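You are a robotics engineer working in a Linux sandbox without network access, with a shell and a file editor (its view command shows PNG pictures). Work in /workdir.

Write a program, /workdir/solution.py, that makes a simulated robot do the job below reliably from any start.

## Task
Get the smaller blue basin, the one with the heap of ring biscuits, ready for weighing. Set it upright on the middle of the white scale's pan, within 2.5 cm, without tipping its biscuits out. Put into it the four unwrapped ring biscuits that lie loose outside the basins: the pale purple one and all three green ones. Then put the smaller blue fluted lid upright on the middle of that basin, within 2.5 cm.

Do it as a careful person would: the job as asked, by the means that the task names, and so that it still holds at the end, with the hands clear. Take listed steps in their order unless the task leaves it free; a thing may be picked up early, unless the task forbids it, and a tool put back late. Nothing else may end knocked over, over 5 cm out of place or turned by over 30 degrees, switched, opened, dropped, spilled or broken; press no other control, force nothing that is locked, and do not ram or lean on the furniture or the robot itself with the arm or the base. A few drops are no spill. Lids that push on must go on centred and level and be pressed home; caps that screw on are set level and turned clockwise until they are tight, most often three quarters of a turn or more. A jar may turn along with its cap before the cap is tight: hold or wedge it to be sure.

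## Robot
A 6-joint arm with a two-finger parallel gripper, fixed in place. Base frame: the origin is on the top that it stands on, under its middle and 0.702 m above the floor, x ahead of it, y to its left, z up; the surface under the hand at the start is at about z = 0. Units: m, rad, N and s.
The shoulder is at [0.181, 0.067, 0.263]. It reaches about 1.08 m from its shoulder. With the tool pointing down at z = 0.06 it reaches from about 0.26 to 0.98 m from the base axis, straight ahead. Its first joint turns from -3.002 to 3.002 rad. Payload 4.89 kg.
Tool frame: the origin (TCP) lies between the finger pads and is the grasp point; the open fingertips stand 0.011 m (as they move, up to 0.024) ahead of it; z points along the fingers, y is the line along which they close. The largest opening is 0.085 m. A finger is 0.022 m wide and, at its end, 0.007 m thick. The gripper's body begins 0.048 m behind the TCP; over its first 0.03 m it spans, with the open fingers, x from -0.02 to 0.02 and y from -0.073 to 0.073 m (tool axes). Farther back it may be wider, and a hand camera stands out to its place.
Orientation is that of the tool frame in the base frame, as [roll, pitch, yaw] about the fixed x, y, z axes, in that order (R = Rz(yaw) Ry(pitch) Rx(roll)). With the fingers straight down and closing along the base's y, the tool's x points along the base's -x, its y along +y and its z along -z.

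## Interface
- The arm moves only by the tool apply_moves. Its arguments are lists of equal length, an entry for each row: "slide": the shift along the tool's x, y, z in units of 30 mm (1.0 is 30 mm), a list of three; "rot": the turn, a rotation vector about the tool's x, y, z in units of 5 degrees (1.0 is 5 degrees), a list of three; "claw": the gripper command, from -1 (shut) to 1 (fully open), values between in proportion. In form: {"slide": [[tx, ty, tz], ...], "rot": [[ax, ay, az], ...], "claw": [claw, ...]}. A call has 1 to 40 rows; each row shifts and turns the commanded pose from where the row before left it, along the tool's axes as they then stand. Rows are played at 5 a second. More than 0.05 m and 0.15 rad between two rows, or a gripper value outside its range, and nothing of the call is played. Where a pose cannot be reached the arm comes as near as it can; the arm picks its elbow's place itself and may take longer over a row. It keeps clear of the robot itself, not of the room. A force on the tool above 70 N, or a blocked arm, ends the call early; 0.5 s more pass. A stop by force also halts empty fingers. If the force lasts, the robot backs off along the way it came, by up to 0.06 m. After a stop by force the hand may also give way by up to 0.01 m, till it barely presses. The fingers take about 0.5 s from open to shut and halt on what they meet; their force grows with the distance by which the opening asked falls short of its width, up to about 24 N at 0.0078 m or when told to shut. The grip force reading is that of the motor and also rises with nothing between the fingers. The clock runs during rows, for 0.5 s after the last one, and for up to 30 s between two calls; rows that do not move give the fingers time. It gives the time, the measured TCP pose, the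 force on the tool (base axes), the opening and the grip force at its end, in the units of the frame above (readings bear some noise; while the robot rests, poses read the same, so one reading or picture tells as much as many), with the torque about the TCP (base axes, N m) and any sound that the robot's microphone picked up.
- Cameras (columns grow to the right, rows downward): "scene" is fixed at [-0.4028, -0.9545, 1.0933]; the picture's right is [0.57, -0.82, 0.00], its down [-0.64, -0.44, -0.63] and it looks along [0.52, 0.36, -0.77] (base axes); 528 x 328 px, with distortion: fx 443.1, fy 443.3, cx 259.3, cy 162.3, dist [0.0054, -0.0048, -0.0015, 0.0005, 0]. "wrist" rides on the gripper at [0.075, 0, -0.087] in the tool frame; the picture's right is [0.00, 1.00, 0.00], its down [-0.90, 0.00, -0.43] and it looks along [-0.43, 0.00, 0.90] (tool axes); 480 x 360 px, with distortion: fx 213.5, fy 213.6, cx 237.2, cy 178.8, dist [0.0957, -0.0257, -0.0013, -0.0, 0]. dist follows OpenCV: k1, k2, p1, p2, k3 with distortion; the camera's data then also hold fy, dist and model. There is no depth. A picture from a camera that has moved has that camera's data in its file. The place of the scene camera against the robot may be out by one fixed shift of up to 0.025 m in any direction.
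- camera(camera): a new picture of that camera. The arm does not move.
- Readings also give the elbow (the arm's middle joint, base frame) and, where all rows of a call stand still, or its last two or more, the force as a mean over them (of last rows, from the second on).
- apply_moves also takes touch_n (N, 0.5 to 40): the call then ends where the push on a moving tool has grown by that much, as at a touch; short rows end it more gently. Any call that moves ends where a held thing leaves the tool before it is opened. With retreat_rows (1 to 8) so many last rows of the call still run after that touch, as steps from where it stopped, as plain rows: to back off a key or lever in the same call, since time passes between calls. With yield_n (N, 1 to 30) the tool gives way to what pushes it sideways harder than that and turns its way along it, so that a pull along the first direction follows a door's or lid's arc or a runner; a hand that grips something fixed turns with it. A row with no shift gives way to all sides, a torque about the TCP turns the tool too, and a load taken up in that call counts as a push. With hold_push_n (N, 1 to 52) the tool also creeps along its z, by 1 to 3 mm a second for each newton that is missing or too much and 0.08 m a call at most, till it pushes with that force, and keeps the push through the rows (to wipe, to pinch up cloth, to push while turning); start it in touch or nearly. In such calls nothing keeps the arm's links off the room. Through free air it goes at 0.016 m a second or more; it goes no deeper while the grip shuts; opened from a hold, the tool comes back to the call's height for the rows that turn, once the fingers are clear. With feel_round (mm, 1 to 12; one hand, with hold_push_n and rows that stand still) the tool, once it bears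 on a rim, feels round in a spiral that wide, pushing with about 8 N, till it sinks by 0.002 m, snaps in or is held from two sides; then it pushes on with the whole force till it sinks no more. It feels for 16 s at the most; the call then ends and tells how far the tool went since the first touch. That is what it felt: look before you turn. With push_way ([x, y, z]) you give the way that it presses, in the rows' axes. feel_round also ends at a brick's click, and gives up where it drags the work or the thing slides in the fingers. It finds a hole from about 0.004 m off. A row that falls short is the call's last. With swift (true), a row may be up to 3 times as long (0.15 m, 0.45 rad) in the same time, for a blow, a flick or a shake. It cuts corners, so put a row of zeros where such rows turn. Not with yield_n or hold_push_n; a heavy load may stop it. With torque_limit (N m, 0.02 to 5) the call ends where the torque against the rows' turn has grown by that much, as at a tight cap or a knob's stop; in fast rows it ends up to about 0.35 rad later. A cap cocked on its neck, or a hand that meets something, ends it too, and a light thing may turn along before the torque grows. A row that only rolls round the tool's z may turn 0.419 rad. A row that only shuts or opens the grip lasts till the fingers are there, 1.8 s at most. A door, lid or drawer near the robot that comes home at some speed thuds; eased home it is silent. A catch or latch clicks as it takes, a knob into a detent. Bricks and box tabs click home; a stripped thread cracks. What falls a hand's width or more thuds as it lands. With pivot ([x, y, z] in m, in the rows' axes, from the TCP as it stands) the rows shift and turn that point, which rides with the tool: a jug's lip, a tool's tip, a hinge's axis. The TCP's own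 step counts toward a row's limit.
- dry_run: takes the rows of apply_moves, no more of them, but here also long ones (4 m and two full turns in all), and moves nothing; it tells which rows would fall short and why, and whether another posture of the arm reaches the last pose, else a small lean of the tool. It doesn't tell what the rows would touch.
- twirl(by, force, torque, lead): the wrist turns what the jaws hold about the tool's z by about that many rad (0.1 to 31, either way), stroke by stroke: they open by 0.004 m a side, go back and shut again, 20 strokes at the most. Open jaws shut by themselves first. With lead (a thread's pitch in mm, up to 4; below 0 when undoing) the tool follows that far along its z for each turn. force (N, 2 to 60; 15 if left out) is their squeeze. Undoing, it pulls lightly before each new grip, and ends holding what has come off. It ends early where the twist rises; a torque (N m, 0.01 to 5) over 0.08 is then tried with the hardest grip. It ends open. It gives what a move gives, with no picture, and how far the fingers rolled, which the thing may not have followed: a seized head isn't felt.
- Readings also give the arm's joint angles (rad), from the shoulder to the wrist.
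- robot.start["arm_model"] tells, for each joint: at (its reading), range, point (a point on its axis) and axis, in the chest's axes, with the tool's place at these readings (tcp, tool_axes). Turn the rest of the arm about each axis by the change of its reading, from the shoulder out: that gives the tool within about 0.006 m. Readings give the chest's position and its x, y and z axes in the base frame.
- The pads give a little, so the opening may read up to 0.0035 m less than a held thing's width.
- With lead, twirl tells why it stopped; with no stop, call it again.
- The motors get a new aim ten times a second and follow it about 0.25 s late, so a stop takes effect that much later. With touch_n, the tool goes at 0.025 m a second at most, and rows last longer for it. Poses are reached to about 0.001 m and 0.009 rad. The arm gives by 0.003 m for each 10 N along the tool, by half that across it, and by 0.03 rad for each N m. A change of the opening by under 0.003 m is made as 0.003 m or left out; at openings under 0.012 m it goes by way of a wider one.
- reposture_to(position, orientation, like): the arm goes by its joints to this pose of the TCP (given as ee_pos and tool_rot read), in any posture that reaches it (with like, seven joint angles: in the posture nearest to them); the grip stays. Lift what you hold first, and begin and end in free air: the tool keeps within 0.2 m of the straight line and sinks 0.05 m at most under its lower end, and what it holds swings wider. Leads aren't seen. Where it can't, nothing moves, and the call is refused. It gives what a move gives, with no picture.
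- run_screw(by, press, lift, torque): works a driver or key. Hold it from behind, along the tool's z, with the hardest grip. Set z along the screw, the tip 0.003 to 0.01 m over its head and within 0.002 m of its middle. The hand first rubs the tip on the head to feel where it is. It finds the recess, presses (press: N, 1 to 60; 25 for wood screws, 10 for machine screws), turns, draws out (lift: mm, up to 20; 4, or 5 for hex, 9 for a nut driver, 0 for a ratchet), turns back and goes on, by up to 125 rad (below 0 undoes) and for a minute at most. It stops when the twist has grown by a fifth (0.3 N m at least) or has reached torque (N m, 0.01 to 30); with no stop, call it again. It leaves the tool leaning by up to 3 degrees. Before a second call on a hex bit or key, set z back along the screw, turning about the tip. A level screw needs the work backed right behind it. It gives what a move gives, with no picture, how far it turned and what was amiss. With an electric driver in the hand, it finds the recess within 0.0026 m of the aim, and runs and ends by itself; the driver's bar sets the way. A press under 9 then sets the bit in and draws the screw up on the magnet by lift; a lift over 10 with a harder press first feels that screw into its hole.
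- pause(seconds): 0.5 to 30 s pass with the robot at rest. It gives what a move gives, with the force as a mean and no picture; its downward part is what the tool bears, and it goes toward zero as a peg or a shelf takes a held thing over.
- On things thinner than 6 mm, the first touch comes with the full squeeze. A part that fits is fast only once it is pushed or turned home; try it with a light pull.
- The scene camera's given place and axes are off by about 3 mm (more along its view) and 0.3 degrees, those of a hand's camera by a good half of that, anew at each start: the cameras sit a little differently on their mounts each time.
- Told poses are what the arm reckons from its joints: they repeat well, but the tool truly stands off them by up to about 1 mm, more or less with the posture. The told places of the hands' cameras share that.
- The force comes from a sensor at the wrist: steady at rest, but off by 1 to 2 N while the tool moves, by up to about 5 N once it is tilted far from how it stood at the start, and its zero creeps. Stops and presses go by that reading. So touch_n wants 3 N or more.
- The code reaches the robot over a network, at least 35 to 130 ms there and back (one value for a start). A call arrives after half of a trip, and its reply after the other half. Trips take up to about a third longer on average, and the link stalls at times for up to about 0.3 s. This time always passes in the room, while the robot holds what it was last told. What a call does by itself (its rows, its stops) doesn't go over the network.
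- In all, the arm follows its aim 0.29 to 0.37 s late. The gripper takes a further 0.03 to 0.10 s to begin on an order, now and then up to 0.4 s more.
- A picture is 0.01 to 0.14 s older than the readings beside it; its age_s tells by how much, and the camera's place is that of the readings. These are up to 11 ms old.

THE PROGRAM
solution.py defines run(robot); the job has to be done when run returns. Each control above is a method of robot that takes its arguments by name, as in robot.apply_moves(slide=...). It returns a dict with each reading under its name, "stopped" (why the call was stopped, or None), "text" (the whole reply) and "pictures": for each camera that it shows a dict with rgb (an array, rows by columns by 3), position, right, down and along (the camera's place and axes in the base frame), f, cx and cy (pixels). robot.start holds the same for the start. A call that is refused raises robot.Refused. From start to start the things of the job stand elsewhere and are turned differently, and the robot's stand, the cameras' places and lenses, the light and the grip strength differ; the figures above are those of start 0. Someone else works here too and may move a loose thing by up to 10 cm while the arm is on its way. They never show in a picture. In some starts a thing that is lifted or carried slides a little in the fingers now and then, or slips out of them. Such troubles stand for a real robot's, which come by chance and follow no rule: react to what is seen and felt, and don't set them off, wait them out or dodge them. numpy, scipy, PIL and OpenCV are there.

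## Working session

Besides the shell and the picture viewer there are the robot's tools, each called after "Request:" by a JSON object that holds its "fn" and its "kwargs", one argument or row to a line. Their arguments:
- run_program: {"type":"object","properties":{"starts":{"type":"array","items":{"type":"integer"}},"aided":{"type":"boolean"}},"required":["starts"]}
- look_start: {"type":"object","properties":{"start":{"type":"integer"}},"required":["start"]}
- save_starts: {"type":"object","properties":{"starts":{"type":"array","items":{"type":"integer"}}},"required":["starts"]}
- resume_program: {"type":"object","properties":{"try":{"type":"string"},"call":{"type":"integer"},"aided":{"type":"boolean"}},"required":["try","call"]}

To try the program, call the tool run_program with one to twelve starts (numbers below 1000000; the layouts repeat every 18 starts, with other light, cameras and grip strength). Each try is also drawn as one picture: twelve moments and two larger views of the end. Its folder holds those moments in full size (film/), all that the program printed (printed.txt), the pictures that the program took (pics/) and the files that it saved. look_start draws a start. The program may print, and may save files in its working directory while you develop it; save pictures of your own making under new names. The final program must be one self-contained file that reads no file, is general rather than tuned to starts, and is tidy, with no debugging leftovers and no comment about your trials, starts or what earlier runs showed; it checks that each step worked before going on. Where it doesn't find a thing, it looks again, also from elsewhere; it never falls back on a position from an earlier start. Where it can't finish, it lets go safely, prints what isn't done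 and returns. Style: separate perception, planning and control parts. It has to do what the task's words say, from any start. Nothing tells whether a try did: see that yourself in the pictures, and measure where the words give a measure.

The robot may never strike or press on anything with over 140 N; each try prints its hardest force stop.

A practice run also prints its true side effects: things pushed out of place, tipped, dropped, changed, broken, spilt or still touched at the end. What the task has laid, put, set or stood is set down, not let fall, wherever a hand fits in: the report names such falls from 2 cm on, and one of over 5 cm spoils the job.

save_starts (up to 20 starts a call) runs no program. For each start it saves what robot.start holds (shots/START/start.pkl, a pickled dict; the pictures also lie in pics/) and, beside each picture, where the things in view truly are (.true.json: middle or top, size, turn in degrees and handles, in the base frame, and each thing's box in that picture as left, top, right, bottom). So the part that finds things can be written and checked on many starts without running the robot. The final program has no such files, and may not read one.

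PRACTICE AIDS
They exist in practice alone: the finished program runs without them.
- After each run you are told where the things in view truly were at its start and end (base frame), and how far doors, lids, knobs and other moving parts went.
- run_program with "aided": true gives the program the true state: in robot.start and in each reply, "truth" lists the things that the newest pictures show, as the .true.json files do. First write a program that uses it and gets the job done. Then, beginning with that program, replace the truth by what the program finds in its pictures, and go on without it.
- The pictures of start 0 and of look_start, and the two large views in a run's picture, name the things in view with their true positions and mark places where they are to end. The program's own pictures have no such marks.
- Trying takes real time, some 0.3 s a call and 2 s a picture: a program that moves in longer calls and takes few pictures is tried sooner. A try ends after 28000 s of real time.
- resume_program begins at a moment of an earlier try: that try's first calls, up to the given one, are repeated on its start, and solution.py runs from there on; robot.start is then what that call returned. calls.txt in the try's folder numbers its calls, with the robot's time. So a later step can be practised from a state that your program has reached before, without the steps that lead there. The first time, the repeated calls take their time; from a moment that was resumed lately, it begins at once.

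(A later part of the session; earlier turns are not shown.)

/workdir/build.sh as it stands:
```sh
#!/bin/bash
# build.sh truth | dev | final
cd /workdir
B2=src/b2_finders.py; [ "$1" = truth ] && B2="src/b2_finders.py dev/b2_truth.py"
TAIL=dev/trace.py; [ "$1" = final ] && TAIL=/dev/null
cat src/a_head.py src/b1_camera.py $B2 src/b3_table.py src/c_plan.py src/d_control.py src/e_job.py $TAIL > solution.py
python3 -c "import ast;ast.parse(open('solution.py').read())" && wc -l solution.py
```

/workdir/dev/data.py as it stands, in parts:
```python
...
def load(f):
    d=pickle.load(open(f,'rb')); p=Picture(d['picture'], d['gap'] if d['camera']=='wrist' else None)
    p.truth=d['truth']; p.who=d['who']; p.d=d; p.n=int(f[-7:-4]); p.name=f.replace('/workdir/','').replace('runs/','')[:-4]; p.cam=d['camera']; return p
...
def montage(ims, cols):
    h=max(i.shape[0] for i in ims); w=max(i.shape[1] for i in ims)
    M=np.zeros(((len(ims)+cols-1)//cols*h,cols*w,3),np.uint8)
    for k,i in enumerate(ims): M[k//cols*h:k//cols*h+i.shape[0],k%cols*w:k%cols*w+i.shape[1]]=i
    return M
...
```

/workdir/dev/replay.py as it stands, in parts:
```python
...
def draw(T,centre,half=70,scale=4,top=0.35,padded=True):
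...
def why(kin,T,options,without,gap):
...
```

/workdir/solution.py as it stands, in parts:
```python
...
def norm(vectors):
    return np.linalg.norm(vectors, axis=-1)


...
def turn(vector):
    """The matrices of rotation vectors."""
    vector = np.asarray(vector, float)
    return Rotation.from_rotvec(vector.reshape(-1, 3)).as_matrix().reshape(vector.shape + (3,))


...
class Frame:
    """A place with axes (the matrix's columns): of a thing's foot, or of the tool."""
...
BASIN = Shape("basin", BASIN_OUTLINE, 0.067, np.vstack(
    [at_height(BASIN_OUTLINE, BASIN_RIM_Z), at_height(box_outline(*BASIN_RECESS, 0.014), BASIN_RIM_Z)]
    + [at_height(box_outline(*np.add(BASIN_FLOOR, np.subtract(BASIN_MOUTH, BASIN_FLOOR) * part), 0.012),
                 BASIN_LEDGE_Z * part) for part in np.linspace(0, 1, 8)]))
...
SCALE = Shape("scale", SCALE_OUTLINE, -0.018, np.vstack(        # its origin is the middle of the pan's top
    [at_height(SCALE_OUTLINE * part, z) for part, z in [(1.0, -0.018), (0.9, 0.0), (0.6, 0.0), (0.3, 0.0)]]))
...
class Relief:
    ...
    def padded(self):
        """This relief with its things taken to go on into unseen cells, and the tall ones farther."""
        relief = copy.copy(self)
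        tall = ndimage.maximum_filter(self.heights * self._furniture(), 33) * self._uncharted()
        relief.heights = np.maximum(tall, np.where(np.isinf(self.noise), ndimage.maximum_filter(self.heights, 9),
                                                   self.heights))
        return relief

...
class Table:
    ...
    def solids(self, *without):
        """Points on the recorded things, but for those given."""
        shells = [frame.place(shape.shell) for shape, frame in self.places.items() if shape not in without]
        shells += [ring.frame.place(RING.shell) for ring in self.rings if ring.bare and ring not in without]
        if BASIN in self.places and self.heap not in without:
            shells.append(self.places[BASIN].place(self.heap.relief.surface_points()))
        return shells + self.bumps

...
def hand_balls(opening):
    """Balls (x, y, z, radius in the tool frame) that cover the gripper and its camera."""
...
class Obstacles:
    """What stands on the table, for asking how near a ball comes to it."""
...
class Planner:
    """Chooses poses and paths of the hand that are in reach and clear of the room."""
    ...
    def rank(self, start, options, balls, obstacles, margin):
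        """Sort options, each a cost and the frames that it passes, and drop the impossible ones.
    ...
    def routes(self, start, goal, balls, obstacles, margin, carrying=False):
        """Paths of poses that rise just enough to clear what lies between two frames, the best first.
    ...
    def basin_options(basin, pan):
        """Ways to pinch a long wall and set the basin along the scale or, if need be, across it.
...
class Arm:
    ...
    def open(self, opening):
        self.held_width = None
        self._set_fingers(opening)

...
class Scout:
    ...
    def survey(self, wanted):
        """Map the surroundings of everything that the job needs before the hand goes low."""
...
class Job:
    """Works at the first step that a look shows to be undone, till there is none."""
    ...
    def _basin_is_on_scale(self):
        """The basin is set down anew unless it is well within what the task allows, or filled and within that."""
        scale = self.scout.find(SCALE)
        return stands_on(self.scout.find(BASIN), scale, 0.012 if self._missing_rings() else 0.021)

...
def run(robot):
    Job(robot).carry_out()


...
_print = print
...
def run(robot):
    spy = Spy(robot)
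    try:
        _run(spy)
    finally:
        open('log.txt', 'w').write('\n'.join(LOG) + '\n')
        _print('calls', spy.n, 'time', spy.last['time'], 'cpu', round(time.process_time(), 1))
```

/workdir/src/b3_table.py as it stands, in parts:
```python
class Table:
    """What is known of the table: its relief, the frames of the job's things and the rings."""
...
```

```bash
cd /workdir && cat dev/trace.py dev/data.py && head -c 9000 runs/060_start400185/log.txt
```

```text
# ---- development wrapper (not part of the final program) ----
import pickle, time, traceback
NAMES = {"basin": "small serving basin", "lid": "small fluted lid", "scale": "scale pan"}
def true_frame(shape, truth):
    for t in truth or []:
        if t['name'] == NAMES[shape.name]:
            if 'top' in t:
                return Frame.level(t['top'], np.radians(t['yaw']))
            return Frame.level([*t['centre'][:2], t['foot_top_z'][0]], np.radians(t['yaw']))
LOG = []
class Spy:
    def __init__(self, robot):
        self.robot = robot; self.start = robot.start; self.Refused = robot.Refused; self.n = 0; self.last = robot.start
    def apply_moves(self, **k):
        r = self.last = self.robot.apply_moves(**k); self.n += 1
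        who = [f.name for f in traceback.extract_stack()[:-1] if f.name not in ('_play', '_set_fingers', '_grip', 'run', 'carry_out', '<module>')][-3:]
        LOG.append(f"{self.n} t={r['time']:.1f} {'>'.join(who)} rows={len(k['slide'])} p={np.round(r['ee_pos'],4).tolist()} rpy={np.round(np.degrees(r['tool_rot'])).tolist()} F={r['force']} T={r['wrist_torque']} gap={r['finger_gap']} sq={r['finger_force']} {r['stopped'] or ''} {r.get('sound','')}")
        return r
    def dry_run(self, **k):
        r = self.robot.dry_run(**k); self.n += 1
        if 'every row is in reach' not in r['text']: LOG.append(f"{self.n} DRY {r['text'][:300]}")
        return r
    def camera(self, camera):
        r = self.robot.camera(camera=camera); self.n += 1
        self.truth = r.get('truth')
        who = [f.name for f in traceback.extract_stack()[:-2]][-3:]
        pickle.dump(dict(picture=r['pictures'][camera], camera=camera, truth=self.truth, gap=self.last['finger_gap'], who=who,
                         ee_pos=self.last['ee_pos'], tool_rot=self.last['tool_rot']), open(f'p{self.n:03d}.pkl', 'wb'))
        LOG.append(f"{self.n} picture {camera} {who}")
        return r
_picture = Arm.picture
def picture(self, camera="wrist"):
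    p = _picture(self, camera); p.truth = self.robot.truth; return p
Arm.picture = picture
def _logged(method):
    def wrapper(self, pictures, *a, **k):
        t0 = time.process_time(); f = method(self, pictures, *a, **k); t = true_frame(self.shape, getattr(pictures[-1], 'truth', None))
        text = f"   {method.__name__} {self.shape.name} ({time.process_time()-t0:.1f}s): " + (f"{np.round(f.origin,4)} yaw {np.degrees(f.yaw):.1f} tilt {np.degrees(f.tilt):.1f} match {self._match(pictures, f, 0):.2f}" if f else "None")
        if f and t: text += f" err {np.round(1000*(f.origin-t.origin),1)} dyaw {np.degrees(wrapped(f.yaw-t.yaw,np.pi)):.1f}"
        elif t: text += f" (true {t.origin})"
        LOG.append(text); return f
    return wrapper
Finder.confirm = _logged(Finder.confirm); Finder.search = _logged(Finder.search)
_find_rings = find_rings
def find_rings(pictures, *a, **k):
    t0 = time.process_time(); found = _find_rings(pictures, *a, **k)
    LOG.append(f"   rings ({time.process_time()-t0:.1f}s): " + ', '.join(f"{r.colour[0]} {np.round(r.frame.origin,3)} {r.doubt:.2f}" for r in found)); return found
_print = print
def print(*a):
    _print(*a); LOG.append('PRINT ' + ' '.join(map(str, a)))
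_run = run
def run(robot):
    spy = Spy(robot)
    try:
        _run(spy)
    finally:
        open('log.txt', 'w').write('\n'.join(LOG) + '\n')
        _print('calls', spy.n, 'time', spy.last['time'], 'cpu', round(time.process_time(), 1))
import sys, glob, pickle, json, numpy as np, cv2
sys.path.insert(0,'/workdir')
from solution import *
def load(f):
    d=pickle.load(open(f,'rb')); p=Picture(d['picture'], d['gap'] if d['camera']=='wrist' else None)
    p.truth=d['truth']; p.who=d['who']; p.d=d; p.n=int(f[-7:-4]); p.name=f.replace('/workdir/','').replace('runs/','')[:-4]; p.cam=d['camera']; return p
def shots(ks=range(18),cams=('scene','wrist')):
    for k in ks:
        s=pickle.load(open(f'/workdir/shots/{k}/start.pkl','rb'))
        for c in cams:
            p=Picture(s['pictures'][c], s['finger_gap'] if c=='wrist' else None)
            p.truth=json.load(open(f'/workdir/shots/{k}/pics/000_{c}.true.json'))['things']; p.name=f'shot{k}{c[0]}'; p.cam=c; p.who=['shot',c,'']
            yield p
def groups(pattern):
    for d in sorted(glob.glob('/workdir/runs/'+pattern)):
        ps=[load(f) for f in sorted(glob.glob(d+'/p*.pkl'))]; i=0
        while i<len(ps):
            n=2 if ps[i].who[1] in('_scan','_take_pair') and i+1<len(ps) and ps[i+1].n==ps[i].n+2 else 1
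            if ps[i].truth is not None: yield ps[i:i+n]
            i+=n
def montage(ims, cols):
    h=max(i.shape[0] for i in ims); w=max(i.shape[1] for i in ims)
    M=np.zeros(((len(ims)+cols-1)//cols*h,cols*w,3),np.uint8)
    for k,i in enumerate(ims): M[k//cols*h:k//cols*h+i.shape[0],k%cols*w:k%cols*w+i.shape[1]]=i
    return M
def crop(p,c,half=0.045,n=96):
    u=np.linspace(-half,half,n); P=np.stack(np.broadcast_arrays(c[0]+u[:,None],c[1]+u[None],c[2]),-1)
    return cv2.remap(p.rgb,p.project(P).astype(np.float32),None,cv2.INTER_CUBIC)[:,:,::-1].copy()
1 picture scene ['survey', '_look_at_scene', 'picture']
   search scale (3.2s): [ 0.1497 -0.7785  0.043 ] yaw 15.3 tilt 0.0 match 0.93 err [-10.3  21.5   0. ] dyaw -0.7
   search basin (1.6s): [ 0.3641 -0.3966 -0.0023] yaw 134.5 tilt 0.0 match 0.93 err [-14.9   9.4  -2.3] dyaw -0.5
   search lid (6.3s): [ 0.3168 -0.7209  0.0019] yaw 132.6 tilt 0.0 match 0.76 err [-18.2   9.1  -4.1] dyaw 0.6
   rings (1.0s): p [-0.44  -1.142  0.003] 2.05, p [-0.388 -1.162  0.003] 1.79, p [-0.279 -1.162  0.003] 1.72, p [-0.219 -1.254  0.003] 1.84, p [-0.176 -1.223  0.003] 1.94, p [-0.176 -1.092  0.003] 2.00, p [-0.107 -1.068  0.003] 1.55, p [-0.099 -1.119  0.003] 2.36, p [-0.065 -1.059  0.003] 2.41, p [-0.066 -1.031  0.003] 2.21, p [-0.059 -0.891  0.003] 2.19, p [-0.058 -0.889  0.003] 1.87, p [ 0.024 -0.969  0.003] 2.37, g [ 0.018 -0.914  0.003] 2.42, g [ 0.196 -0.527  0.003] -1.41, g [ 0.22  -0.198  0.003] 2.83, p [ 0.496 -0.282  0.003] -0.90, g [ 0.509 -0.446  0.003] -0.29, g [ 0.558 -0.397  0.003] -0.38, g [ 0.708 -0.793  0.003] 1.71
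3 t=13.8 <lambda>>survey>follow rows=4 p=[0.2204, -0.6066, 0.3997] rpy=[-180.0, 0.0, -180.0] F=[0.4, -0.6, 0.2] T=[0.09, 0.03, 0.0] gap=0.0852 sq=0.0  
5 t=16.4 _take_pair>reach>follow rows=9 p=[0.1752, -0.7219, 0.4417] rpy=[-180.0, -12.0, -143.0] F=[-0.6, 0.3, -0.2] T=[-0.05, -0.06, 0.02] gap=0.0852 sq=0.1  
6 picture wrist ['_check', '_take_pair', 'picture']
7 t=18.4 _take_pair>go>follow rows=5 p=[0.2112, -0.7704, 0.4421] rpy=[-180.0, -12.0, -144.0] F=[-0.9, 0.3, -0.2] T=[-0.07, -0.1, 0.02] gap=0.0852 sq=0.1  
8 picture wrist ['_check', '_take_pair', 'picture']
   confirm scale (0.4s): [ 0.157  -0.8028  0.043 ] yaw 16.0 tilt 0.0 match 0.98 err [-3.  -2.8  0. ] dyaw -0.0
   search scale (0.4s): [ 0.157  -0.8028  0.043 ] yaw 16.0 tilt 0.0 match 0.98 err [-3.  -2.8  0. ] dyaw -0.0
   confirm lid (0.3s): [ 0.3325 -0.7336  0.0062] yaw 131.5 tilt 0.0 match 0.87 err [-2.5 -3.6  0.2] dyaw -0.5
   search lid (0.4s): [ 0.3325 -0.7336  0.0062] yaw 131.5 tilt 0.0 match 0.87 err [-2.5 -3.6  0.2] dyaw -0.5
   rings (0.9s): p [-0.039 -0.893  0.022] 2.06, g [ 0.032 -0.927  0.011] 1.49, p [ 0.043 -0.969  0.02 ] 1.56, g [ 0.209 -0.536  0.003] 0.15
10 t=22.7 _take_pair>reach>follow rows=7 p=[0.3729, -0.6868, 0.3976] rpy=[180.0, -13.0, -160.0] F=[-0.8, 0.1, -0.3] T=[-0.04, -0.12, 0.03] gap=0.0852 sq=0.1  
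11 picture wrist ['_overview', '_take_pair', 'picture']
12 t=24.5 _take_pair>go>follow rows=5 p=[0.3934, -0.7427, 0.3991] rpy=[180.0, -13.0, -160.0] F=[-0.6, 0.6, -0.5] T=[-0.1, -0.07, 0.05] gap=0.0852 sq=0.0  
13 picture wrist ['_overview', '_take_pair', 'picture']
   confirm lid (0.3s): [ 0.3328 -0.7329  0.007 ] yaw 131.5 tilt 0.0 match 0.90 err [-2.2 -2.9  1. ] dyaw -0.5
   search lid (0.3s): [ 0.3328 -0.7329  0.007 ] yaw 131.5 tilt 0.0 match 0.90 err [-2.2 -2.9  1. ] dyaw -0.5
   rings (0.8s): g [ 0.208 -0.537  0.007] -0.98
15 t=28.5 _take_pair>reach>follow rows=8 p=[0.2703, -0.5502, 0.3977] rpy=[-180.0, -12.0, -165.0] F=[-1.0, 0.2, -0.5] T=[-0.04, -0.13, 0.02] gap=0.0852 sq=0.1  
16 picture wrist ['_overview', '_take_pair', 'picture']
17 t=30.3 _take_pair>go>follow rows=5 p=[0.2529, -0.4932, 0.3989] rpy=[-180.0, -12.0, -165.0] F=[-0.6, 0.4, -0.5] T=[-0.06, -0.09, 0.03] gap=0.0852 sq=0.1  
18 picture wrist ['_overview', '_take_pair', 'picture']
   confirm lid (0.3s): [ 0.332  -0.7321  0.0071] yaw 131.8 tilt 0.0 match 0.88 err [-3.  -2.1  1.1] dyaw -0.2
   search lid (0.4s): [ 0.332  -0.7321  0.0071] yaw 131.8 tilt 0.0 match 0.88 err [-3.  -2.1  1.1] dyaw -0.2
   rings (0.8s): g [ 0.208 -0.536  0.006] -1.21, g [ 0.525 -0.457 -0.002] 0.48, g [ 0.574 -0.408 -0.003] 0.78
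20 t=34.1 _take_pair>reach>follow rows=7 p=[0.4217, -0.4179, 0.3996] rpy=[-180.0, -12.0, -172.0] F=[-0.7, 0.5, -0.5] T=[-0.08, -0.11, 0.03] gap=0.0852 sq=0.1  
21 picture wrist ['_overview', '_take_pair', 'picture']
22 t=35.9 _take_pair>go>follow rows=5 p=[0.4145, -0.3603, 0.3992] rpy=[180.0, -12.0, -173.0] F=[-0.5, 0.6, -0.3] T=[-0.1, -0.09, 0.02] gap=0.0852 sq=0.1  
23 picture wrist ['_overview', '_take_pair', 'picture']
   confirm basin (0.5s): [ 0.3762 -0.4074  0.0049] yaw 135.0 tilt 0.0 match 0.96 err [-2.8 -1.4  4.9] dyaw -0.0
   search basin (0.6s): [ 0.3762 -0.4074  0.0049] yaw 135.0 tilt 0.0 match 0.96 err [-2.8 -1.4  4.9] dyaw -0.0
   confirm lid (0.4s): [ 0.3321 -0.7326  0.0062] yaw 131.4 tilt 0.0 match 0.84 err [-2.9 -2.6  0.2] dyaw -0.6
   search lid (0.5s): [ 0.3321 -0.7326  0.0062] yaw 131.4 tilt 0.0 match 0.84 err [-2.9 -2.6  0.2] dyaw -0.6
   rings (1.0s): g [ 0.175 -0.029 -0.006] 1.95, g [ 0.208 -0.536  0.01 ] -1.71, p [ 0.508 -0.292  0.004] -0.02, g [ 0.522 -0.457  0.004] 0.15, g [ 0.572 -0.409  0.001] 0.55
25 t=40.7 _take_pair>reach>follow rows=7 p=[0.616, -0.375, 0.398] rpy=[180.0, -13.0, 171.0] F=[-0.5, 0.5, -0.3] T=[-0.1, -0.05, 0.03] gap=0.0852 sq=0.0  
26 picture wrist ['_overview', '_take_pair', 'picture']
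27 t=42.5 _take_pair>go>follow rows=5 p=[0.6064, -0.4352, 0.3997] rpy=[180.0, -12.0, 172.0] F=[-0.2, 0.6, -0.5] T=[-0.12, -0.02, 0.03] gap=0.0852 sq=0.0  
28 picture wrist ['_overview', '_take_pair', 'picture']
   rings (0.8s): p [ 0.51  -0.291  0.003] -0.31, g [ 0.524 -0.456  0.002] -0.08, g [ 0.572 -0.408  0.002] 0.05, g [ 0.729 -0.811  0.003] 1.95
30 t=46.4 _take_pair>reach>follow rows=9 p=[0.435, -0.4093, 0.1734] rpy=[-180.0, -12.0, 158.0] F=[-0.5, 0.9, -0.6] T=[-0.13, -0.05, 0.03] gap=0.0852 sq=0.0  
31 picture wrist ['_check', '_take_pair', 'picture']
32 t=48.0 _take_pair>go>follow rows=4 p=[0.4191, -0.4472, 0.1738] rpy=[180.0, -12.0, 158.0] F=[-0.3, 0.5, -0.4] T=[-0.06, -0.02, 0.01] gap=0.0852 sq=0.1  
33 picture wrist ['_check', '_take_pair', 'picture']
   confirm basin (0.4s): [ 0.3778 -0.4062  0.0018] yaw 134.8 tilt 0.0 match 0.89 err [-1.2 -0.2  1.8] dyaw -0.2
   search basin (0.4s): [ 0.3778 -0.4062  0.0018] yaw 134.8 tilt 0.0 match 0.89 err [-1.2 -0.2  1.8] dyaw -0.2
34 t=50.2 _work_a_round>set_basin_on_scale>open rows=2 p=[0.4192, -0.4472, 0.1737] rpy=[180.0, -12.0, 158.0] F=[-0.3, 0.6, -0.3] T=[-0.08, -0.02, 0.01] gap=0.042 sq=0.1  
PRINT Looking again, as there is no clear way for the arm.
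35 t=51.6 _draw_back>_release>open rows=2 p=[0.4192, -0.4472, 0.1736] rpy=[180.0, -12.0, 158.0] F=[-0.4, 0.5, -0.4] T=[-0.06, -0.04, 0.01] gap=0.054 sq=0.0  
36 t=53.1 _draw_back>go>follow rows=4 p=[0.4292, -0.4512, 0.2225] rpy=[180.0, -12.0, 158.0] F=[-0.4, 0.5, -1.0] T=[-0.09, -0.04, 0.01] gap=0.054 sq=0.1  
38 t=54.8 _take_pair>reach>follow rows=4 p=[0.4205, -0.4458, 0.1706] rpy=[180.0, -12.0, 158.0] F=[-0.9, 1.1, -0.3] T=[-0.16, -0.12, 0.04] gap=0.054 sq=0.1  
39 picture wrist ['_check', '_take_pair', 'picture']
40 t=56.4 _take_pair>go>follow rows=4 p=[0.4361, -0.4073, 0.1702] rpy=[180.0, -12.0, 158.0] F=[-0.7, 0.4, -0.1] T=[-0.06, -0.11, 0.0] gap=0.054 sq=0.1  
41 picture wrist ['_check', '_take_pair', 'picture']
   confirm basin (0.4s): [ 0.3776 -0.4064  0.0017] yaw 134.7 tilt 0.0 match 0.87 err [-1.4 -0.4  1.7] dyaw -0.3
   search basin (0.5s): [ 0.3776 -0.4064  0.0017] yaw 134.7 tilt 0.0 match 0.87 err [-1.4 -0.4  1.7] dyaw -0.3
42 t=58.6 _work_a_round>set_basin_on_scale>open rows=2 p=[0.4361, -0.4074, 0.17] rpy=[-180.0, -12.0, 158.0] F=[-0.7, 0.6, -0.1] T=[-0.1, -0.12, 0.01] gap=0.042 sq=0.1  
PRINT Looking again, as there is no clear way for the arm.
43 t=60.1 _draw_back>_release>open rows=2 p=[0.4361, -0.4074, 0.17] rpy=[-180.0, -12.0, 158.0] F=[-0.4, 0.4, -0.3] T=[-0.07, -0.07, 0.02] gap=0.054 sq=0.1  
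44 t=61.6 _draw_back>go>follow rows=4 p=[0.4464, -0.4112, 0.2191] rpy=[-180.0, -12.0, 158.0] F=[-0.2, 0.8, -0.8] T=[-0.12, 0.0, 0.01] gap=0.054 sq=0.0  
46 t=63.3 _take_pair>reach>follow rows=4 p=[0.4355, -0.4076, 0.1709] rpy=[-180.0, -12.0, 158.0] F=[-0.8, 0.7, -0.4] T=[-0.11, -0.1, 0.02] gap=0.054 sq=0.0  
47 picture wrist ['_check', '_take_pair', 'picture']
48 t=64.9 _take_pair>go>follow rows=4 p=[0.4203, -0.4461, 0.1707] rpy=[180.0, -13.0, 158.0] F=[-0.9, 0.8, -0.9] T=[-0.1, -0.09, 0.02] gap=0.054 sq=0.0  
49 picture wrist ['_check', '_take_pair', 'picture']
   confirm basin (0.4s): [ 0.3776 -0.4062  0.0017] yaw 134.6 tilt 0.0 match 0.89 err [-1.4 -0.2  1.7] dyaw -0.4
   search basin (0.5s): [ 0.3776 -0.4062  0.0017] yaw 134.6 tilt 0.0 match 0.89 err [-1.4 -0.2  1.7] dyaw -0.4
50 t=67.1 _work_a_round>set_basin_on_scale>open rows=2 p=[0.4204, -0.446, 0.1707] rpy=[180.0, -13.0, 158.0] F=[-0.5, 0.8, -0.8] T=[-0.11, -0.04, 0.03] gap=0.042 sq=0.1  
PRINT Looking again, as there is no clear way for the arm.
51 t=68.6 _draw_back>_release>open rows=2 p=[0.4204, -0.446, 0.1707] rpy=[180.0, -13.0, 158.0] F=[-0.8, 0.6, -0.9] T=[-0.07, -0.08, 0.01] gap=0.054 sq=0.1  
52 t=70.1 _draw_back>go>follow rows=4 p=[0.4299, -0.4499, 0.2192] rpy=[180.0, -12.0, 158.0] F=[-0.6, 0.2, -0.8] T=[-0.03, -0.08, -0.01] gap=0.054 sq=0.2  
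54 t=71.8 _take_pair>reach>follow rows=4 p=[0.421, -0.4458, 0.1711] rpy=[-180.0, -13.0, 158.0] F=[-1.0, 0.5, -0.2] T=[-0.07, -0.14, 0.03] gap=0.054 sq=0.1  
55 picture wrist ['_check', '_take_pair', 'picture']
56 t=73.5
```

Request:
{"fn": "save_starts", "kwargs": {
  "starts": [400185]
}}

```text
shots/400185: start.pkl, pics/000_scene.true.json, pics/000_wrist.true.json
```

```bash
cd /workdir && cat > dev/fake.py <<'EOF'
"""Play a logged run again: the recorded pictures are handed out in order, the moves are integrated."""
import sys; sys.path.insert(0,'/workdir/dev')
from data import *
import solution as S
class Done(Exception): pass
class Fake:
    Refused=KeyError
    def __init__(self,run,upto=10**9):
        k=int(run.split('start')[1])
        import os
        self.start=pickle.load(open(f'/workdir/shots/{k if os.path.exists(f"/workdir/shots/{k}") else k%18}/start.pkl','rb'))
        self.files=[f for f in sorted(glob.glob(f'/workdir/runs/{run}/p[0-9]*.pkl')) if int(f[-7:-4])<=upto]
        self.r=dict(self.start); self.r['stopped']=None; self.truth=None
    def apply_moves(self,slide,rot,claw,**k):
        f=Frame(np.array(self.r['ee_pos'],float),Rotation.from_euler('xyz',self.r['tool_rot']).as_matrix())
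        for s,t in zip(slide,rot): f=f@Frame(np.array(s)*0.03,turn(np.array(t)*np.radians(5)))
        self.r=dict(self.r,ee_pos=f.origin,tool_rot=Rotation.from_matrix(f.axes).as_euler('xyz'),finger_gap=(claw[-1]+1)/2*0.085)
        return self.r
    def dry_run(self,**k): return {'text':'every row is in reach'}
    def camera(self,camera):
        if not self.files: raise Done
        d=pickle.load(open(self.files.pop(0),'rb')); self.truth=d['truth']
        assert d['camera']==camera
        off=norm(np.array(d['ee_pos'])-self.r['ee_pos'])
        if off>0.01: S._print('replay is off by',round(off,3),d['who'])
        return {'pictures':{camera:d['picture']}}
EOF
cat > dev/t185.py <<'EOF'
import sys; sys.path.insert(0,'/workdir/dev')
from fake import *
from replay import draw, why
job=Job(Fake('060_start400185',33))
job.scout.survey(job.RINGS); job._basin_is_on_scale()
T=job.table; pl=job.pilot.planner; arm=job.pilot.arm
arm.open(0.042)
pickle.dump((T.relief,{s.name:f for s,f in T.places.items()}),open('/tmp/t185.pkl','wb'))
opts=Planner.basin_options(T.places[BASIN],T.places[SCALE])
w=why(pl.kinematics,T,opts,[BASIN],0.042)
for i,d in enumerate(w): S._print(i,{k:v for k,v in d.items() if k in('ok','hand','hb','link','lb','roll','swing')})
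balls,relief=hand_balls(arm.gap),T.relief.padded()
at=Obstacles(relief,T.solids(BASIN)); on=Obstacles(relief,T.solids())
r=pl.rank(arm.frame,opts,balls,at,0.006); S._print('ranked',len(r))
for fr in r: S._print(len(pl.routes(arm.frame,fr[0],balls,on,0.025)))
cv2.imwrite('view/t185.png',draw(T,np.array([0.27,-0.6,0]),half=90,scale=4,top=0.2))
EOF
./build.sh dev && python3 dev/t185.py
```

```text
1774 solution.py
0 {'ok': array([False,  True,  True,  True]), 'roll': array([-2.2, -2.1, -0.1, -0. ]), 'hand': array([0.071, 0.017, 0.02 , 0.076]), 'hb': array([1, 1, 2, 0]), 'link': array([0.087, 0.038, 0.087, 0.087]), 'lb': array([0, 7, 0, 0]), 'swing': array([-1.5 , -1.42, -1.37, -1.32])}
1 {'ok': array([False,  True,  True,  True]), 'roll': array([-2.2, -2.1, -1.9, -2. ]), 'hand': array([0.071, 0.017, 0.023, 0.072]), 'hb': array([1, 1, 2, 0]), 'link': array([0.087, 0.038, 0.087, 0.087]), 'lb': array([0, 7, 0, 0]), 'swing': array([-1.5 , -1.42, -1.72, -1.75])}
2 {'ok': array([False,  True,  True,  True]), 'roll': array([-2.2, -2.1,  2.5,  2.5]), 'hand': array([0.071, 0.017, 0.02 , 0.076]), 'hb': array([1, 1, 0, 2]), 'link': array([0.087, 0.038, 0.087, 0.087]), 'lb': array([0, 7, 0, 0]), 'swing': array([-1.5 , -1.42, -1.84, -1.87])}
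3 {'ok': array([False,  True, False, False]), 'roll': array([-2.2, -2.1,  1.4,  1.4]), 'hand': array([0.071, 0.017, 0.02 , 0.069]), 'hb': array([1, 1, 0, 2]), 'link': array([0.087, 0.038, 0.087, 0.087]), 'lb': array([0, 7, 0, 0]), 'swing': array([-1.5 , -1.42, -1.55, -1.54])}
4 {'ok': array([ True,  True,  True,  True]), 'roll': array([1.4, 1.3, 2.5, 2.5]), 'hand': array([ 0.022, -0.004,  0.02 ,  0.076]), 'hb': array([2, 8, 0, 2]), 'link': array([0.087, 0.087, 0.087, 0.087]), 'lb': array([0, 0, 0, 0]), 'swing': array([-1.05, -1.06, -1.84, -1.87])}
5 {'ok': array([ True,  True, False, False]), 'roll': array([1.4, 1.3, 1.4, 1.4]), 'hand': array([ 0.022, -0.004,  0.02 ,  0.069]), 'hb': array([2, 8, 0, 2]), 'link': array([0.087, 0.087, 0.087, 0.087]), 'lb': array([0, 0, 0, 0]), 'swing': array([-1.05, -1.06, -1.55, -1.54])}
6 {'ok': array([ True,  True,  True,  True]), 'roll': array([ 1.4,  1.3, -0.1, -0. ]), 'hand': array([ 0.022, -0.004,  0.02 ,  0.076]), 'hb': array([2, 8, 2, 0]), 'link': array([0.087, 0.087, 0.087, 0.087]), 'lb': array([0, 0, 0, 0]), 'swing': array([-1.05, -1.06, -1.37, -1.32])}
7 {'ok': array([ True,  True,  True,  True]), 'roll': array([ 1.4,  1.3, -1.9, -2. ]), 'hand': array([ 0.022, -0.004,  0.023,  0.072]), 'hb': array([2, 8, 2, 0]), 'link': array([0.087, 0.087, 0.087, 0.087]), 'lb': array([0, 0, 0, 0]), 'swing': array([-1.05, -1.06, -1.72, -1.75])}
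8 {'ok': array([False,  True, False, False]), 'roll': array([1. , 1. , 3. , 3.1]), 'hand': array([0.071, 0.017, 0.02 , 0.076]), 'hb': array([2, 2, 1, 3]), 'link': array([0.087, 0.038, 0.087, 0.087]), 'lb': array([0, 7, 0, 0]), 'swing': array([-1.5 , -1.42, -1.37, -1.32])}
9 {'ok': array([False,  True,  True,  True]), 'roll': array([1. , 1. , 1.2, 1.2]), 'hand': array([0.071, 0.017, 0.023, 0.072]), 'hb': array([2, 2, 1, 3]), 'link': array([0.087, 0.038, 0.087, 0.087]), 'lb': array([0, 7, 0, 0]), 'swing': array([-1.5 , -1.42, -1.72, -1.75])}
10 {'ok': array([False,  True,  True,  True]), 'roll': array([ 1. ,  1. , -0.6, -0.7]), 'hand': array([0.071, 0.017, 0.02 , 0.076]), 'hb': array([2, 2, 3, 1]), 'link': array([0.087, 0.038, 0.087, 0.087]), 'lb': array([0, 7, 0, 0]), 'swing': array([-1.5 , -1.42, -1.84, -1.87])}
11 {'ok': array([False,  True, False, False]), 'roll': array([ 1. ,  1. , -1.8, -1.8]), 'hand': array([0.071, 0.017, 0.02 , 0.069]), 'hb': array([2, 2, 3, 1]), 'link': array([0.087, 0.038, 0.087, 0.087]), 'lb': array([0, 7, 0, 0]), 'swing': array([-1.5 , -1.42, -1.55, -1.54])}
12 {'ok': array([ True,  True,  True,  True]), 'roll': array([-1.8, -1.8, -0.6, -0.7]), 'hand': array([ 0.022, -0.004,  0.02 ,  0.076]), 'hb': array([ 1, 11,  3,  1]), 'link': array([0.087, 0.087, 0.087, 0.087]), 'lb': array([0, 0, 0, 0]), 'swing': array([-1.05, -1.06, -1.84, -1.87])}
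13 {'ok': array([ True,  True, False, False]), 'roll': array([-1.8, -1.8, -1.8, -1.8]), 'hand': array([ 0.022, -0.004,  0.02 ,  0.069]), 'hb': array([ 1, 11,  3,  1]), 'link': array([0.087, 0.087, 0.087, 0.087]), 'lb': array([0, 0, 0, 0]), 'swing': array([-1.05, -1.06, -1.55, -1.54])}
14 {'ok': array([ True,  True, False, False]), 'roll': array([-1.8, -1.8,  3. ,  3.1]), 'hand': array([ 0.022, -0.004,  0.02 ,  0.076]), 'hb': array([ 1, 11,  1,  3]), 'link': array([0.087, 0.087, 0.087, 0.087]), 'lb': array([0, 0, 0, 0]), 'swing': array([-1.05, -1.06, -1.37, -1.32])}
15 {'ok': array([ True,  True,  True,  True]), 'roll': array([-1.8, -1.8,  1.2,  1.2]), 'hand': array([ 0.022, -0.004,  0.023,  0.072]), 'hb': array([ 1, 11,  1,  3]), 'link': array([0.087, 0.087, 0.087, 0.087]), 'lb': array([0, 0, 0, 0]), 'swing': array([-1.05, -1.06, -1.72, -1.75])}
ranked 0
```

View /workdir/view/t185.png

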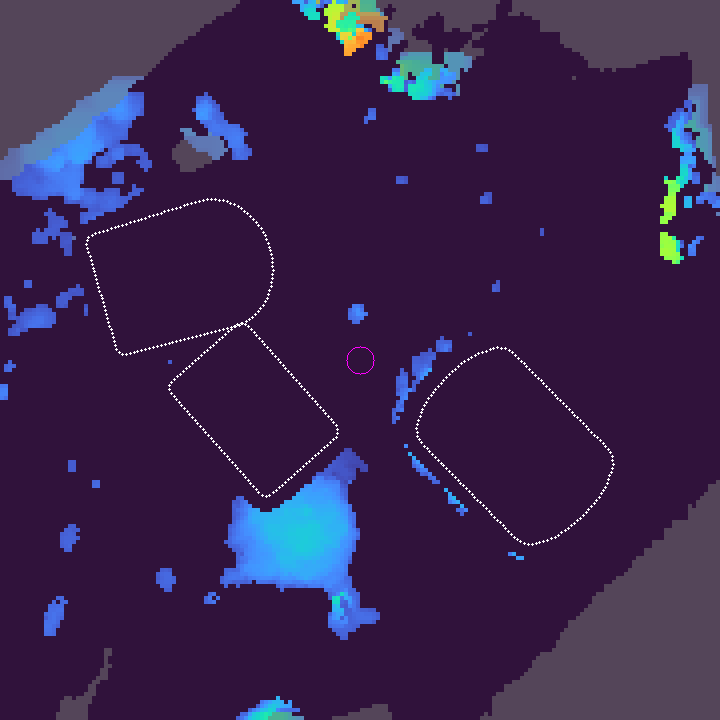

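```bash
cd /workdir && python3 - <<'EOF'
import sys; sys.path.insert(0,'/workdir/dev')
from data import *
ims=[load(f'/workdir/runs/060_start400185/p{n:03d}.pkl').rgb[:,:,::-1] for n in (11,16,21,26,31,33)]
cv2.imwrite('view/t185b.png',montage(ims,3))
EOF
```

```text
(no output)
```

View /workdir/view/t185b.png

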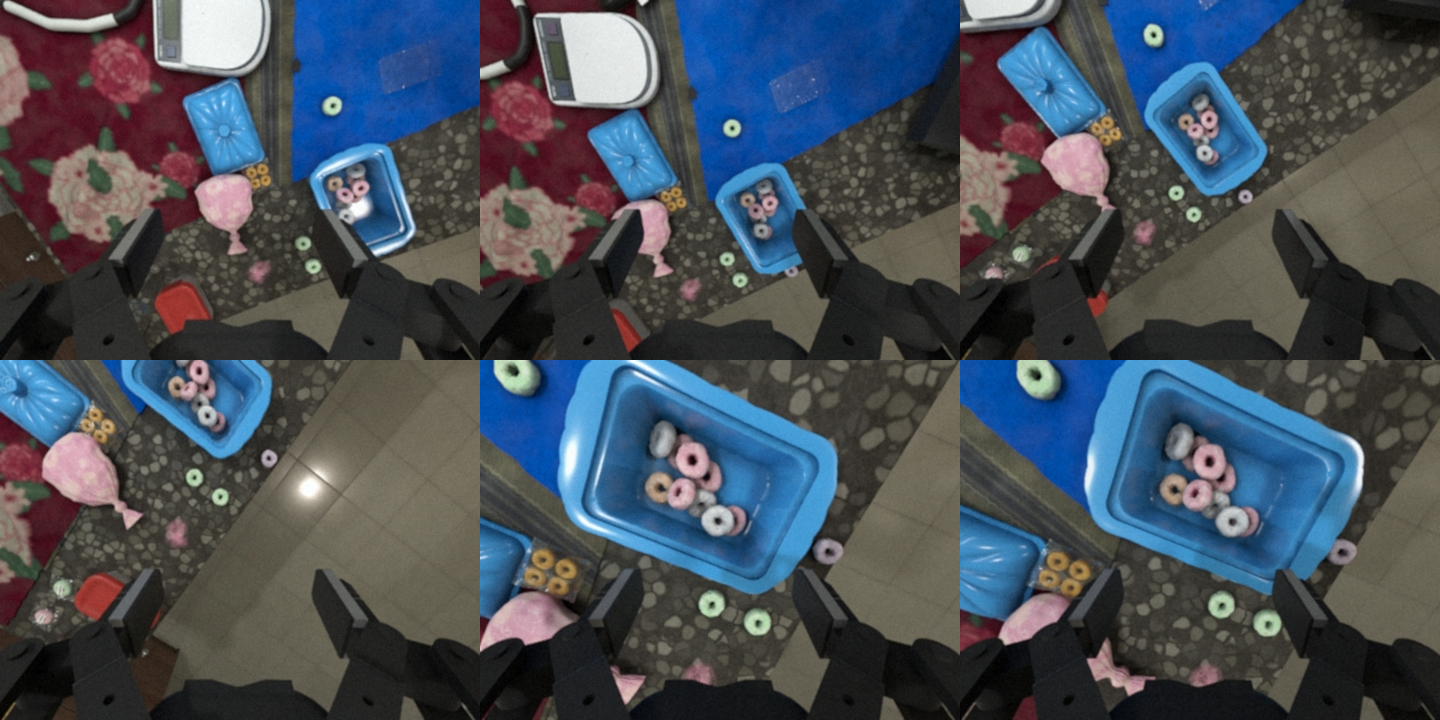

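```bash
cd /workdir && cat > dev/t185b.py <<'EOF'
import sys; sys.path.insert(0,'/workdir/dev')
from fake import *
from replay import draw, why
job=Job(Fake('060_start400185',33)); T=job.table; ims=[]
ab=Table.absorb
def absorb(self,*a,**k):
    ab(self,*a,**k); ims.append(draw(T,np.array([0.37,-0.43,0]),half=45,scale=4,top=0.12,padded=False))
Table.absorb=absorb
job.scout.survey(job.RINGS); job._basin_is_on_scale()
cv2.imwrite('view/t185.png',montage(ims,3))
EOF
python3 dev/t185b.py; for d in runs/0[3-6]*/; do [ -f $d/log.txt ] && { grep -E "search (lid|basin)" $d/log.txt | tail -2 | sed -E 's/\([0-9.]+s\)//' | awk -v d=$(basename $d) '{printf "%s ", $0} END {print d}' ; }; done | grep err | sed -E 's/ +/ /g' | cut -c1-250 | tail -50
```

```text
 search basin : [ 0.1556 -0.8001 0.044 ] yaw -165.5 tilt 0.0 match 0.87 err [-0.4 -2.1 1. ] dyaw -0.5 search lid : [ 0.1562 -0.798 0.1092] yaw -165.2 tilt 0.0 match 0.95 err [1.2 1. 5.2] dyaw -0.2 042_start72
 search basin : [ 0.195 -0.8412 0.0473] yaw 14.8 tilt 0.0 match 0.89 err [-2. -0.2 4.3] dyaw -0.2 search lid : [ 0.1967 -0.8432 0.1124] yaw -164.9 tilt 0.0 match 0.96 err [ 0.7 -3.2 8.4] dyaw 0.1 042_start74
 search basin : [ 0.1915 -0.8398 0.0463] yaw -164.1 tilt 0.0 match 0.91 err [-0.5 -0.8 3.3] dyaw -0.1 search lid : [ 0.1921 -0.8375 0.1114] yaw -164.2 tilt 0.0 match 0.96 err [0.1 1.5 7.4] dyaw -0.2 042_start76
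 search basin : [ 0.6813 -0.4566 0.044 ] yaw 60.7 tilt 0.0 match 0.89 err [ 0.3 -0.6 2. ] dyaw -0.3 search lid : [ 0.6807 -0.4549 0.1093] yaw 60.7 tilt 0.0 match 0.95 err [-1.3 2.1 5.3] dyaw -0.3 042_start78
 search basin : [ 0.1573 -0.8053 0.0468] yaw -164.1 tilt 0.0 match 0.93 err [ 0.3 -0.3 3.8] dyaw -0.1 search lid : [ 0.1576 -0.803 0.1117] yaw -164.1 tilt 0.0 match 0.96 err [1.6 2. 7.7] dyaw -0.1 042_start81
 search basin : [ 0.1579 -0.8059 0.0456] yaw -163.1 tilt 0.0 match 0.84 err [-0.1 -2.9 3.6] dyaw -0.1 search lid : [ 0.1585 -0.8041 0.1099] yaw -162.8 tilt 0.0 match 0.94 err [ 1.5 -1.1 5.9] dyaw 0.2 042_start85
 search basin : [ 0.1931 -0.8336 0.0405] yaw -164.4 tilt 0.0 match 0.86 err [ 0.1 0.4 -2.5] dyaw -0.4 search lid : [ 0.1959 -0.8341 0.1044] yaw -164.5 tilt 0.0 match 0.95 err [ 1.9 -1.1 0.4] dyaw -0.5 051_start116
 search basin : [ 0.121 -0.8375 0.0445] yaw -163.3 tilt 0.0 match 0.90 err [ 0. -0.5 1.5] dyaw -0.3 search lid : [ 0.1233 -0.8343 0.1073] yaw -163.4 tilt 0.0 match 0.93 err [0.3 1.7 3.3] dyaw 0.6 051_start118
 search basin : [ 0.1593 -0.8021 0.0406] yaw -164.8 tilt 0.0 match 0.90 err [ 1.3 1.9 -1.4] dyaw 0.2 search lid : [ 0.1603 -0.8006 0.1058] yaw -164.8 tilt 0.0 match 0.96 err [1.3 3.4 1.8] dyaw 0.2 051_start120
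 search basin : [ 0.1939 -0.835 0.0475] yaw -164.4 tilt 0.0 match 0.92 err [-1.1 1. 4.5] dyaw -0.4 search lid : [ 0.1942 -0.8349 0.1175] yaw -164.4 tilt 0.0 match 0.95 err [-2.8 0.1 13.5] dyaw 0.6 051_start125
 search lid : [ 0.3656 -0.7645 0.0013] yaw 131.9 tilt 0.0 match 0.73 err [-5.4 1.5 -4.7] dyaw -0.1 search lid : [ 0.3659 -0.7622 -0.0012] yaw 131.8 tilt 0.0 match 0.73 err [-5.1 3.8 -7.2] dyaw -0.2 051_start134
 search basin : [ 0.1925 -0.8404 0.0447] yaw -163.9 tilt 0.0 match 0.93 err [ 1.5 -0.4 1.7] dyaw 0.1 search lid : [ 0.1958 -0.8415 0.1088] yaw -163.4 tilt 0.0 match 0.93 err [ 2.8 -2.5 4.8] dyaw -0.4 051_start180170
 search basin : [ 0.4239 -0.4528 0.0021] yaw 136.8 tilt 0.0 match 0.92 err [-0.1 -0.8 2.1] dyaw -0.2 search basin : [ 0.4241 -0.4531 0.0023] yaw 136.8 tilt 0.0 match 0.94 err [ 0.1 -1.1 2.3] dyaw -0.2 052_start134
 search basin : [ 0.1917 -0.8341 0.0439] yaw -164.0 tilt 0.0 match 0.91 err [-2.3 -0.1 0.9] dyaw 0.0 search lid : [ 0.1948 -0.8348 0.1076] yaw -163.9 tilt 0.0 match 0.92 err [-1.2 -2.8 3.6] dyaw 0.1 052_start152
 search basin : [ 0.1255 -0.8437 0.0481] yaw 14.8 tilt 0.0 match 0.81 err [-0.5 -0.7 5.1] dyaw -0.2 search lid : [ 0.128 -0.8408 0.1118] yaw -165.1 tilt 0.0 match 0.91 err [-0. 0.2 7.8] dyaw -0.1 052_start154
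 search basin : [ 0.1571 -0.8058 0.0464] yaw -163.4 tilt 0.0 match 0.76 err [-0.9 0.2 3.4] dyaw 0.6 search lid : [ 0.1602 -0.8088 0.1082] yaw -163.4 tilt 0.0 match 0.94 err [ 0.2 -0.8 4.2] dyaw 0.6 052_start156
 search basin : [ 0.1949 -0.8399 0.0462] yaw -164.3 tilt 0.0 match 0.89 err [-1.1 -0.9 3.2] dyaw -0.3 search lid : [ 0.1981 -0.8424 0.1085] yaw -163.6 tilt 0.0 match 0.93 err [ 1.1 -2.4 4.5] dyaw 0.4 053_start134
 search basin : [ 0.1616 -0.8038 0.0465] yaw -166.0 tilt 0.0 match 0.80 err [-0.4 -1.8 3.5] dyaw 0.0 search lid : [ 0.1611 -0.8042 0.1158] yaw -166.3 tilt 0.0 match 0.95 err [-1.9 -3.2 11.8] dyaw -0.3 053_start157
 search basin : [ 0.1258 -0.7673 0.0414] yaw 17.3 tilt 0.0 match 0.85 err [ 1.8 -1.3 -1.6] dyaw 0.3 search lid : [ 0.1277 -0.7647 0.1054] yaw -163.2 tilt 0.0 match 0.94 err [2.7 0.3 1.4] dyaw -0.2 053_start159
 search basin : [ 0.1235 -0.8586 0.0464] yaw 13.8 tilt 12.4 match 0.91 err [ 8.5 4.4 21.4] dyaw 0.8 search basin : [ 0.1235 -0.8585 0.0465] yaw 13.8 tilt 12.4 match 0.90 err [ 8.5 4.5 21.5] dyaw 0.8 053_start161
 search lid : [ 0.3707 -0.764 0.0069] yaw 132.0 tilt 0.0 match 0.91 err [-0.3 2. 0.9] dyaw -0.0 search basin : [ 0.4153 -0.4384 0.0031] yaw 135.3 tilt 0.0 match 0.94 err [1.3 3.6 3.1] dyaw 0.3 054_start161
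 search lid : [ 0.3271 -0.7359 0.0023] yaw 132.4 tilt 0.0 match 0.87 err [-7.9 -5.9 -3.7] dyaw 0.4 search basin : [ 0.3762 -0.4053 0.0011] yaw 134.7 tilt 0.0 match 0.87 err [-2.8 0.7 1.1] dyaw -0.3 054_start162
 search lid : [ 0.2956 -0.7714 0.002 ] yaw 132.5 tilt 0.0 match 0.84 err [-4.4 -5.4 -4. ] dyaw 0.5 search basin : [ 0.344 -0.4414 0.0015] yaw 135.2 tilt 0.0 match 0.94 err [1. 0.6 1.5] dyaw 0.2 054_start163
 search basin : [ 0.2589 -0.7212 -0.001 ] yaw 166.9 tilt 0.0 match 0.78 err [-3.1 3.8 12. ] dyaw 0.9 search basin : [ 0.2587 -0.7211 -0.0016] yaw 167.4 tilt 0.0 match 0.75 err [-3.3 3.9 11.4] dyaw 1.4 054_start165
 search basin : [ 0.19 -0.8339 0.0467] yaw 16.9 tilt 0.0 match 0.86 err [2. 2.1 4.7] dyaw -0.1 search lid : [ 0.1921 -0.8312 0.1105] yaw -163.1 tilt 0.0 match 0.93 err [2.1 2.8 6.5] dyaw 0.9 055_start161
 search basin : [ 0.1557 -0.8022 0.044 ] yaw 16.3 tilt 0.0 match 0.83 err [-2.3 0.8 1. ] dyaw 0.3 search lid : [ 0.1572 -0.8004 0.1085] yaw -163.4 tilt 0.0 match 0.96 err [-2.8 3.6 4.5] dyaw -0.4 055_start162
 search basin : [ 0.1287 -0.8395 0.0444] yaw 15.8 tilt 0.0 match 0.94 err [ 0.7 -1.5 1.4] dyaw -0.2 search lid : [ 0.1308 -0.8364 0.108 ] yaw -164.2 tilt 0.0 match 0.94 err [ 1.8 -0.4 4. ] dyaw -0.2 055_start163
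 search basin : [ 0.1953 -0.8345 0.0474] yaw -164.1 tilt 0.0 match 0.93 err [-0.7 1.5 4.4] dyaw -0.1 search lid : [ 0.1976 -0.8369 0.1103] yaw -163.8 tilt 0.0 match 0.94 err [1.6 0.1 6.3] dyaw 0.2 056_start125
 search basin : [ 0.2004 -0.8342 0.0468] yaw 16.5 tilt 0.0 match 0.83 err [1.4 2.8 3.8] dyaw 0.5 search lid : [ 0.2027 -0.8312 0.1098] yaw -163.8 tilt 0.0 match 0.94 err [1.7 3.8 5.8] dyaw 0.2 056_start161
 search basin : [ 0.1958 -0.8452 0.0424] yaw -164.7 tilt 0.0 match 0.90 err [ 0.8 -0.2 -0.6] dyaw 0.3 search lid : [ 0.1984 -0.8471 0.1058] yaw -163.7 tilt 0.0 match 0.94 err [ 2.4 -2.1 1.8] dyaw -0.7 056_start35
 search basin : [ 0.1958 -0.8451 0.0454] yaw -164.1 tilt 0.0 match 0.86 err [ 1.8 -1.1 2.4] dyaw -0.1 search lid : [ 0.1975 -0.8477 0.1079] yaw -163.6 tilt 0.0 match 0.93 err [ 5.5 -1.7 3.9] dyaw 0.4 056_start71
 search basin : [ 0.1907 -0.8386 0.0461] yaw -165.4 tilt 0.0 match 0.90 err [-0.3 -1.6 3.1] dyaw 0.6 search lid : [ 0.1931 -0.8402 0.1099] yaw -165.3 tilt 0.0 match 0.94 err [ 2.1 -2.2 5.9] dyaw 1.7 058_start134
 search basin : [ 0.1235 -0.8457 0.0481] yaw -163.6 tilt 0.0 match 0.84 err [-0.5 -0.7 5.1] dyaw 0.4 search lid : [ 0.1234 -0.8455 0.1181] yaw -163.8 tilt 0.0 match 0.96 err [-1.6 0.5 14.1] dyaw 0.2 058_start154
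 search basin : [ 0.1941 -0.8421 0.0455] yaw -164.3 tilt 0.0 match 0.84 err [ 2.1 -1.1 2.5] dyaw 0.7 search lid : [ 0.1962 -0.8396 0.1091] yaw -164.3 tilt 0.0 match 0.93 err [2.2 0.4 5.1] dyaw -0.3 058_start165
 search basin : [ 0.1228 -0.8392 0.0454] yaw -164.5 tilt 0.0 match 0.93 err [-2.2 -1.2 2.4] dyaw 0.5 search lid : [ 0.1238 -0.8387 0.1147] yaw -164.9 tilt 0.0 match 0.96 err [-3.2 -1.7 10.7] dyaw 0.1 058_start300025
 search basin : [ 0.3776 -0.406 0.0019] yaw 134.7 tilt 0.0 match 0.88 err [-1.4 -0. 1.9] dyaw -0.3 search basin : [ 0.3778 -0.4063 0.0018] yaw 134.7 tilt 0.0 match 0.89 err [-1.2 -0.3 1.8] dyaw -0.3 060_start400185
 search basin : [ 0.1207 -0.7716 0.0477] yaw -163.1 tilt 0.0 match 0.92 err [-0.3 -1.6 4.7] dyaw -0.1 search lid : [ 0.1222 -0.7691 0.1119] yaw -163.5 tilt 0.0 match 0.95 err [0.2 1.9 7.9] dyaw 0.5 060_start400223
```

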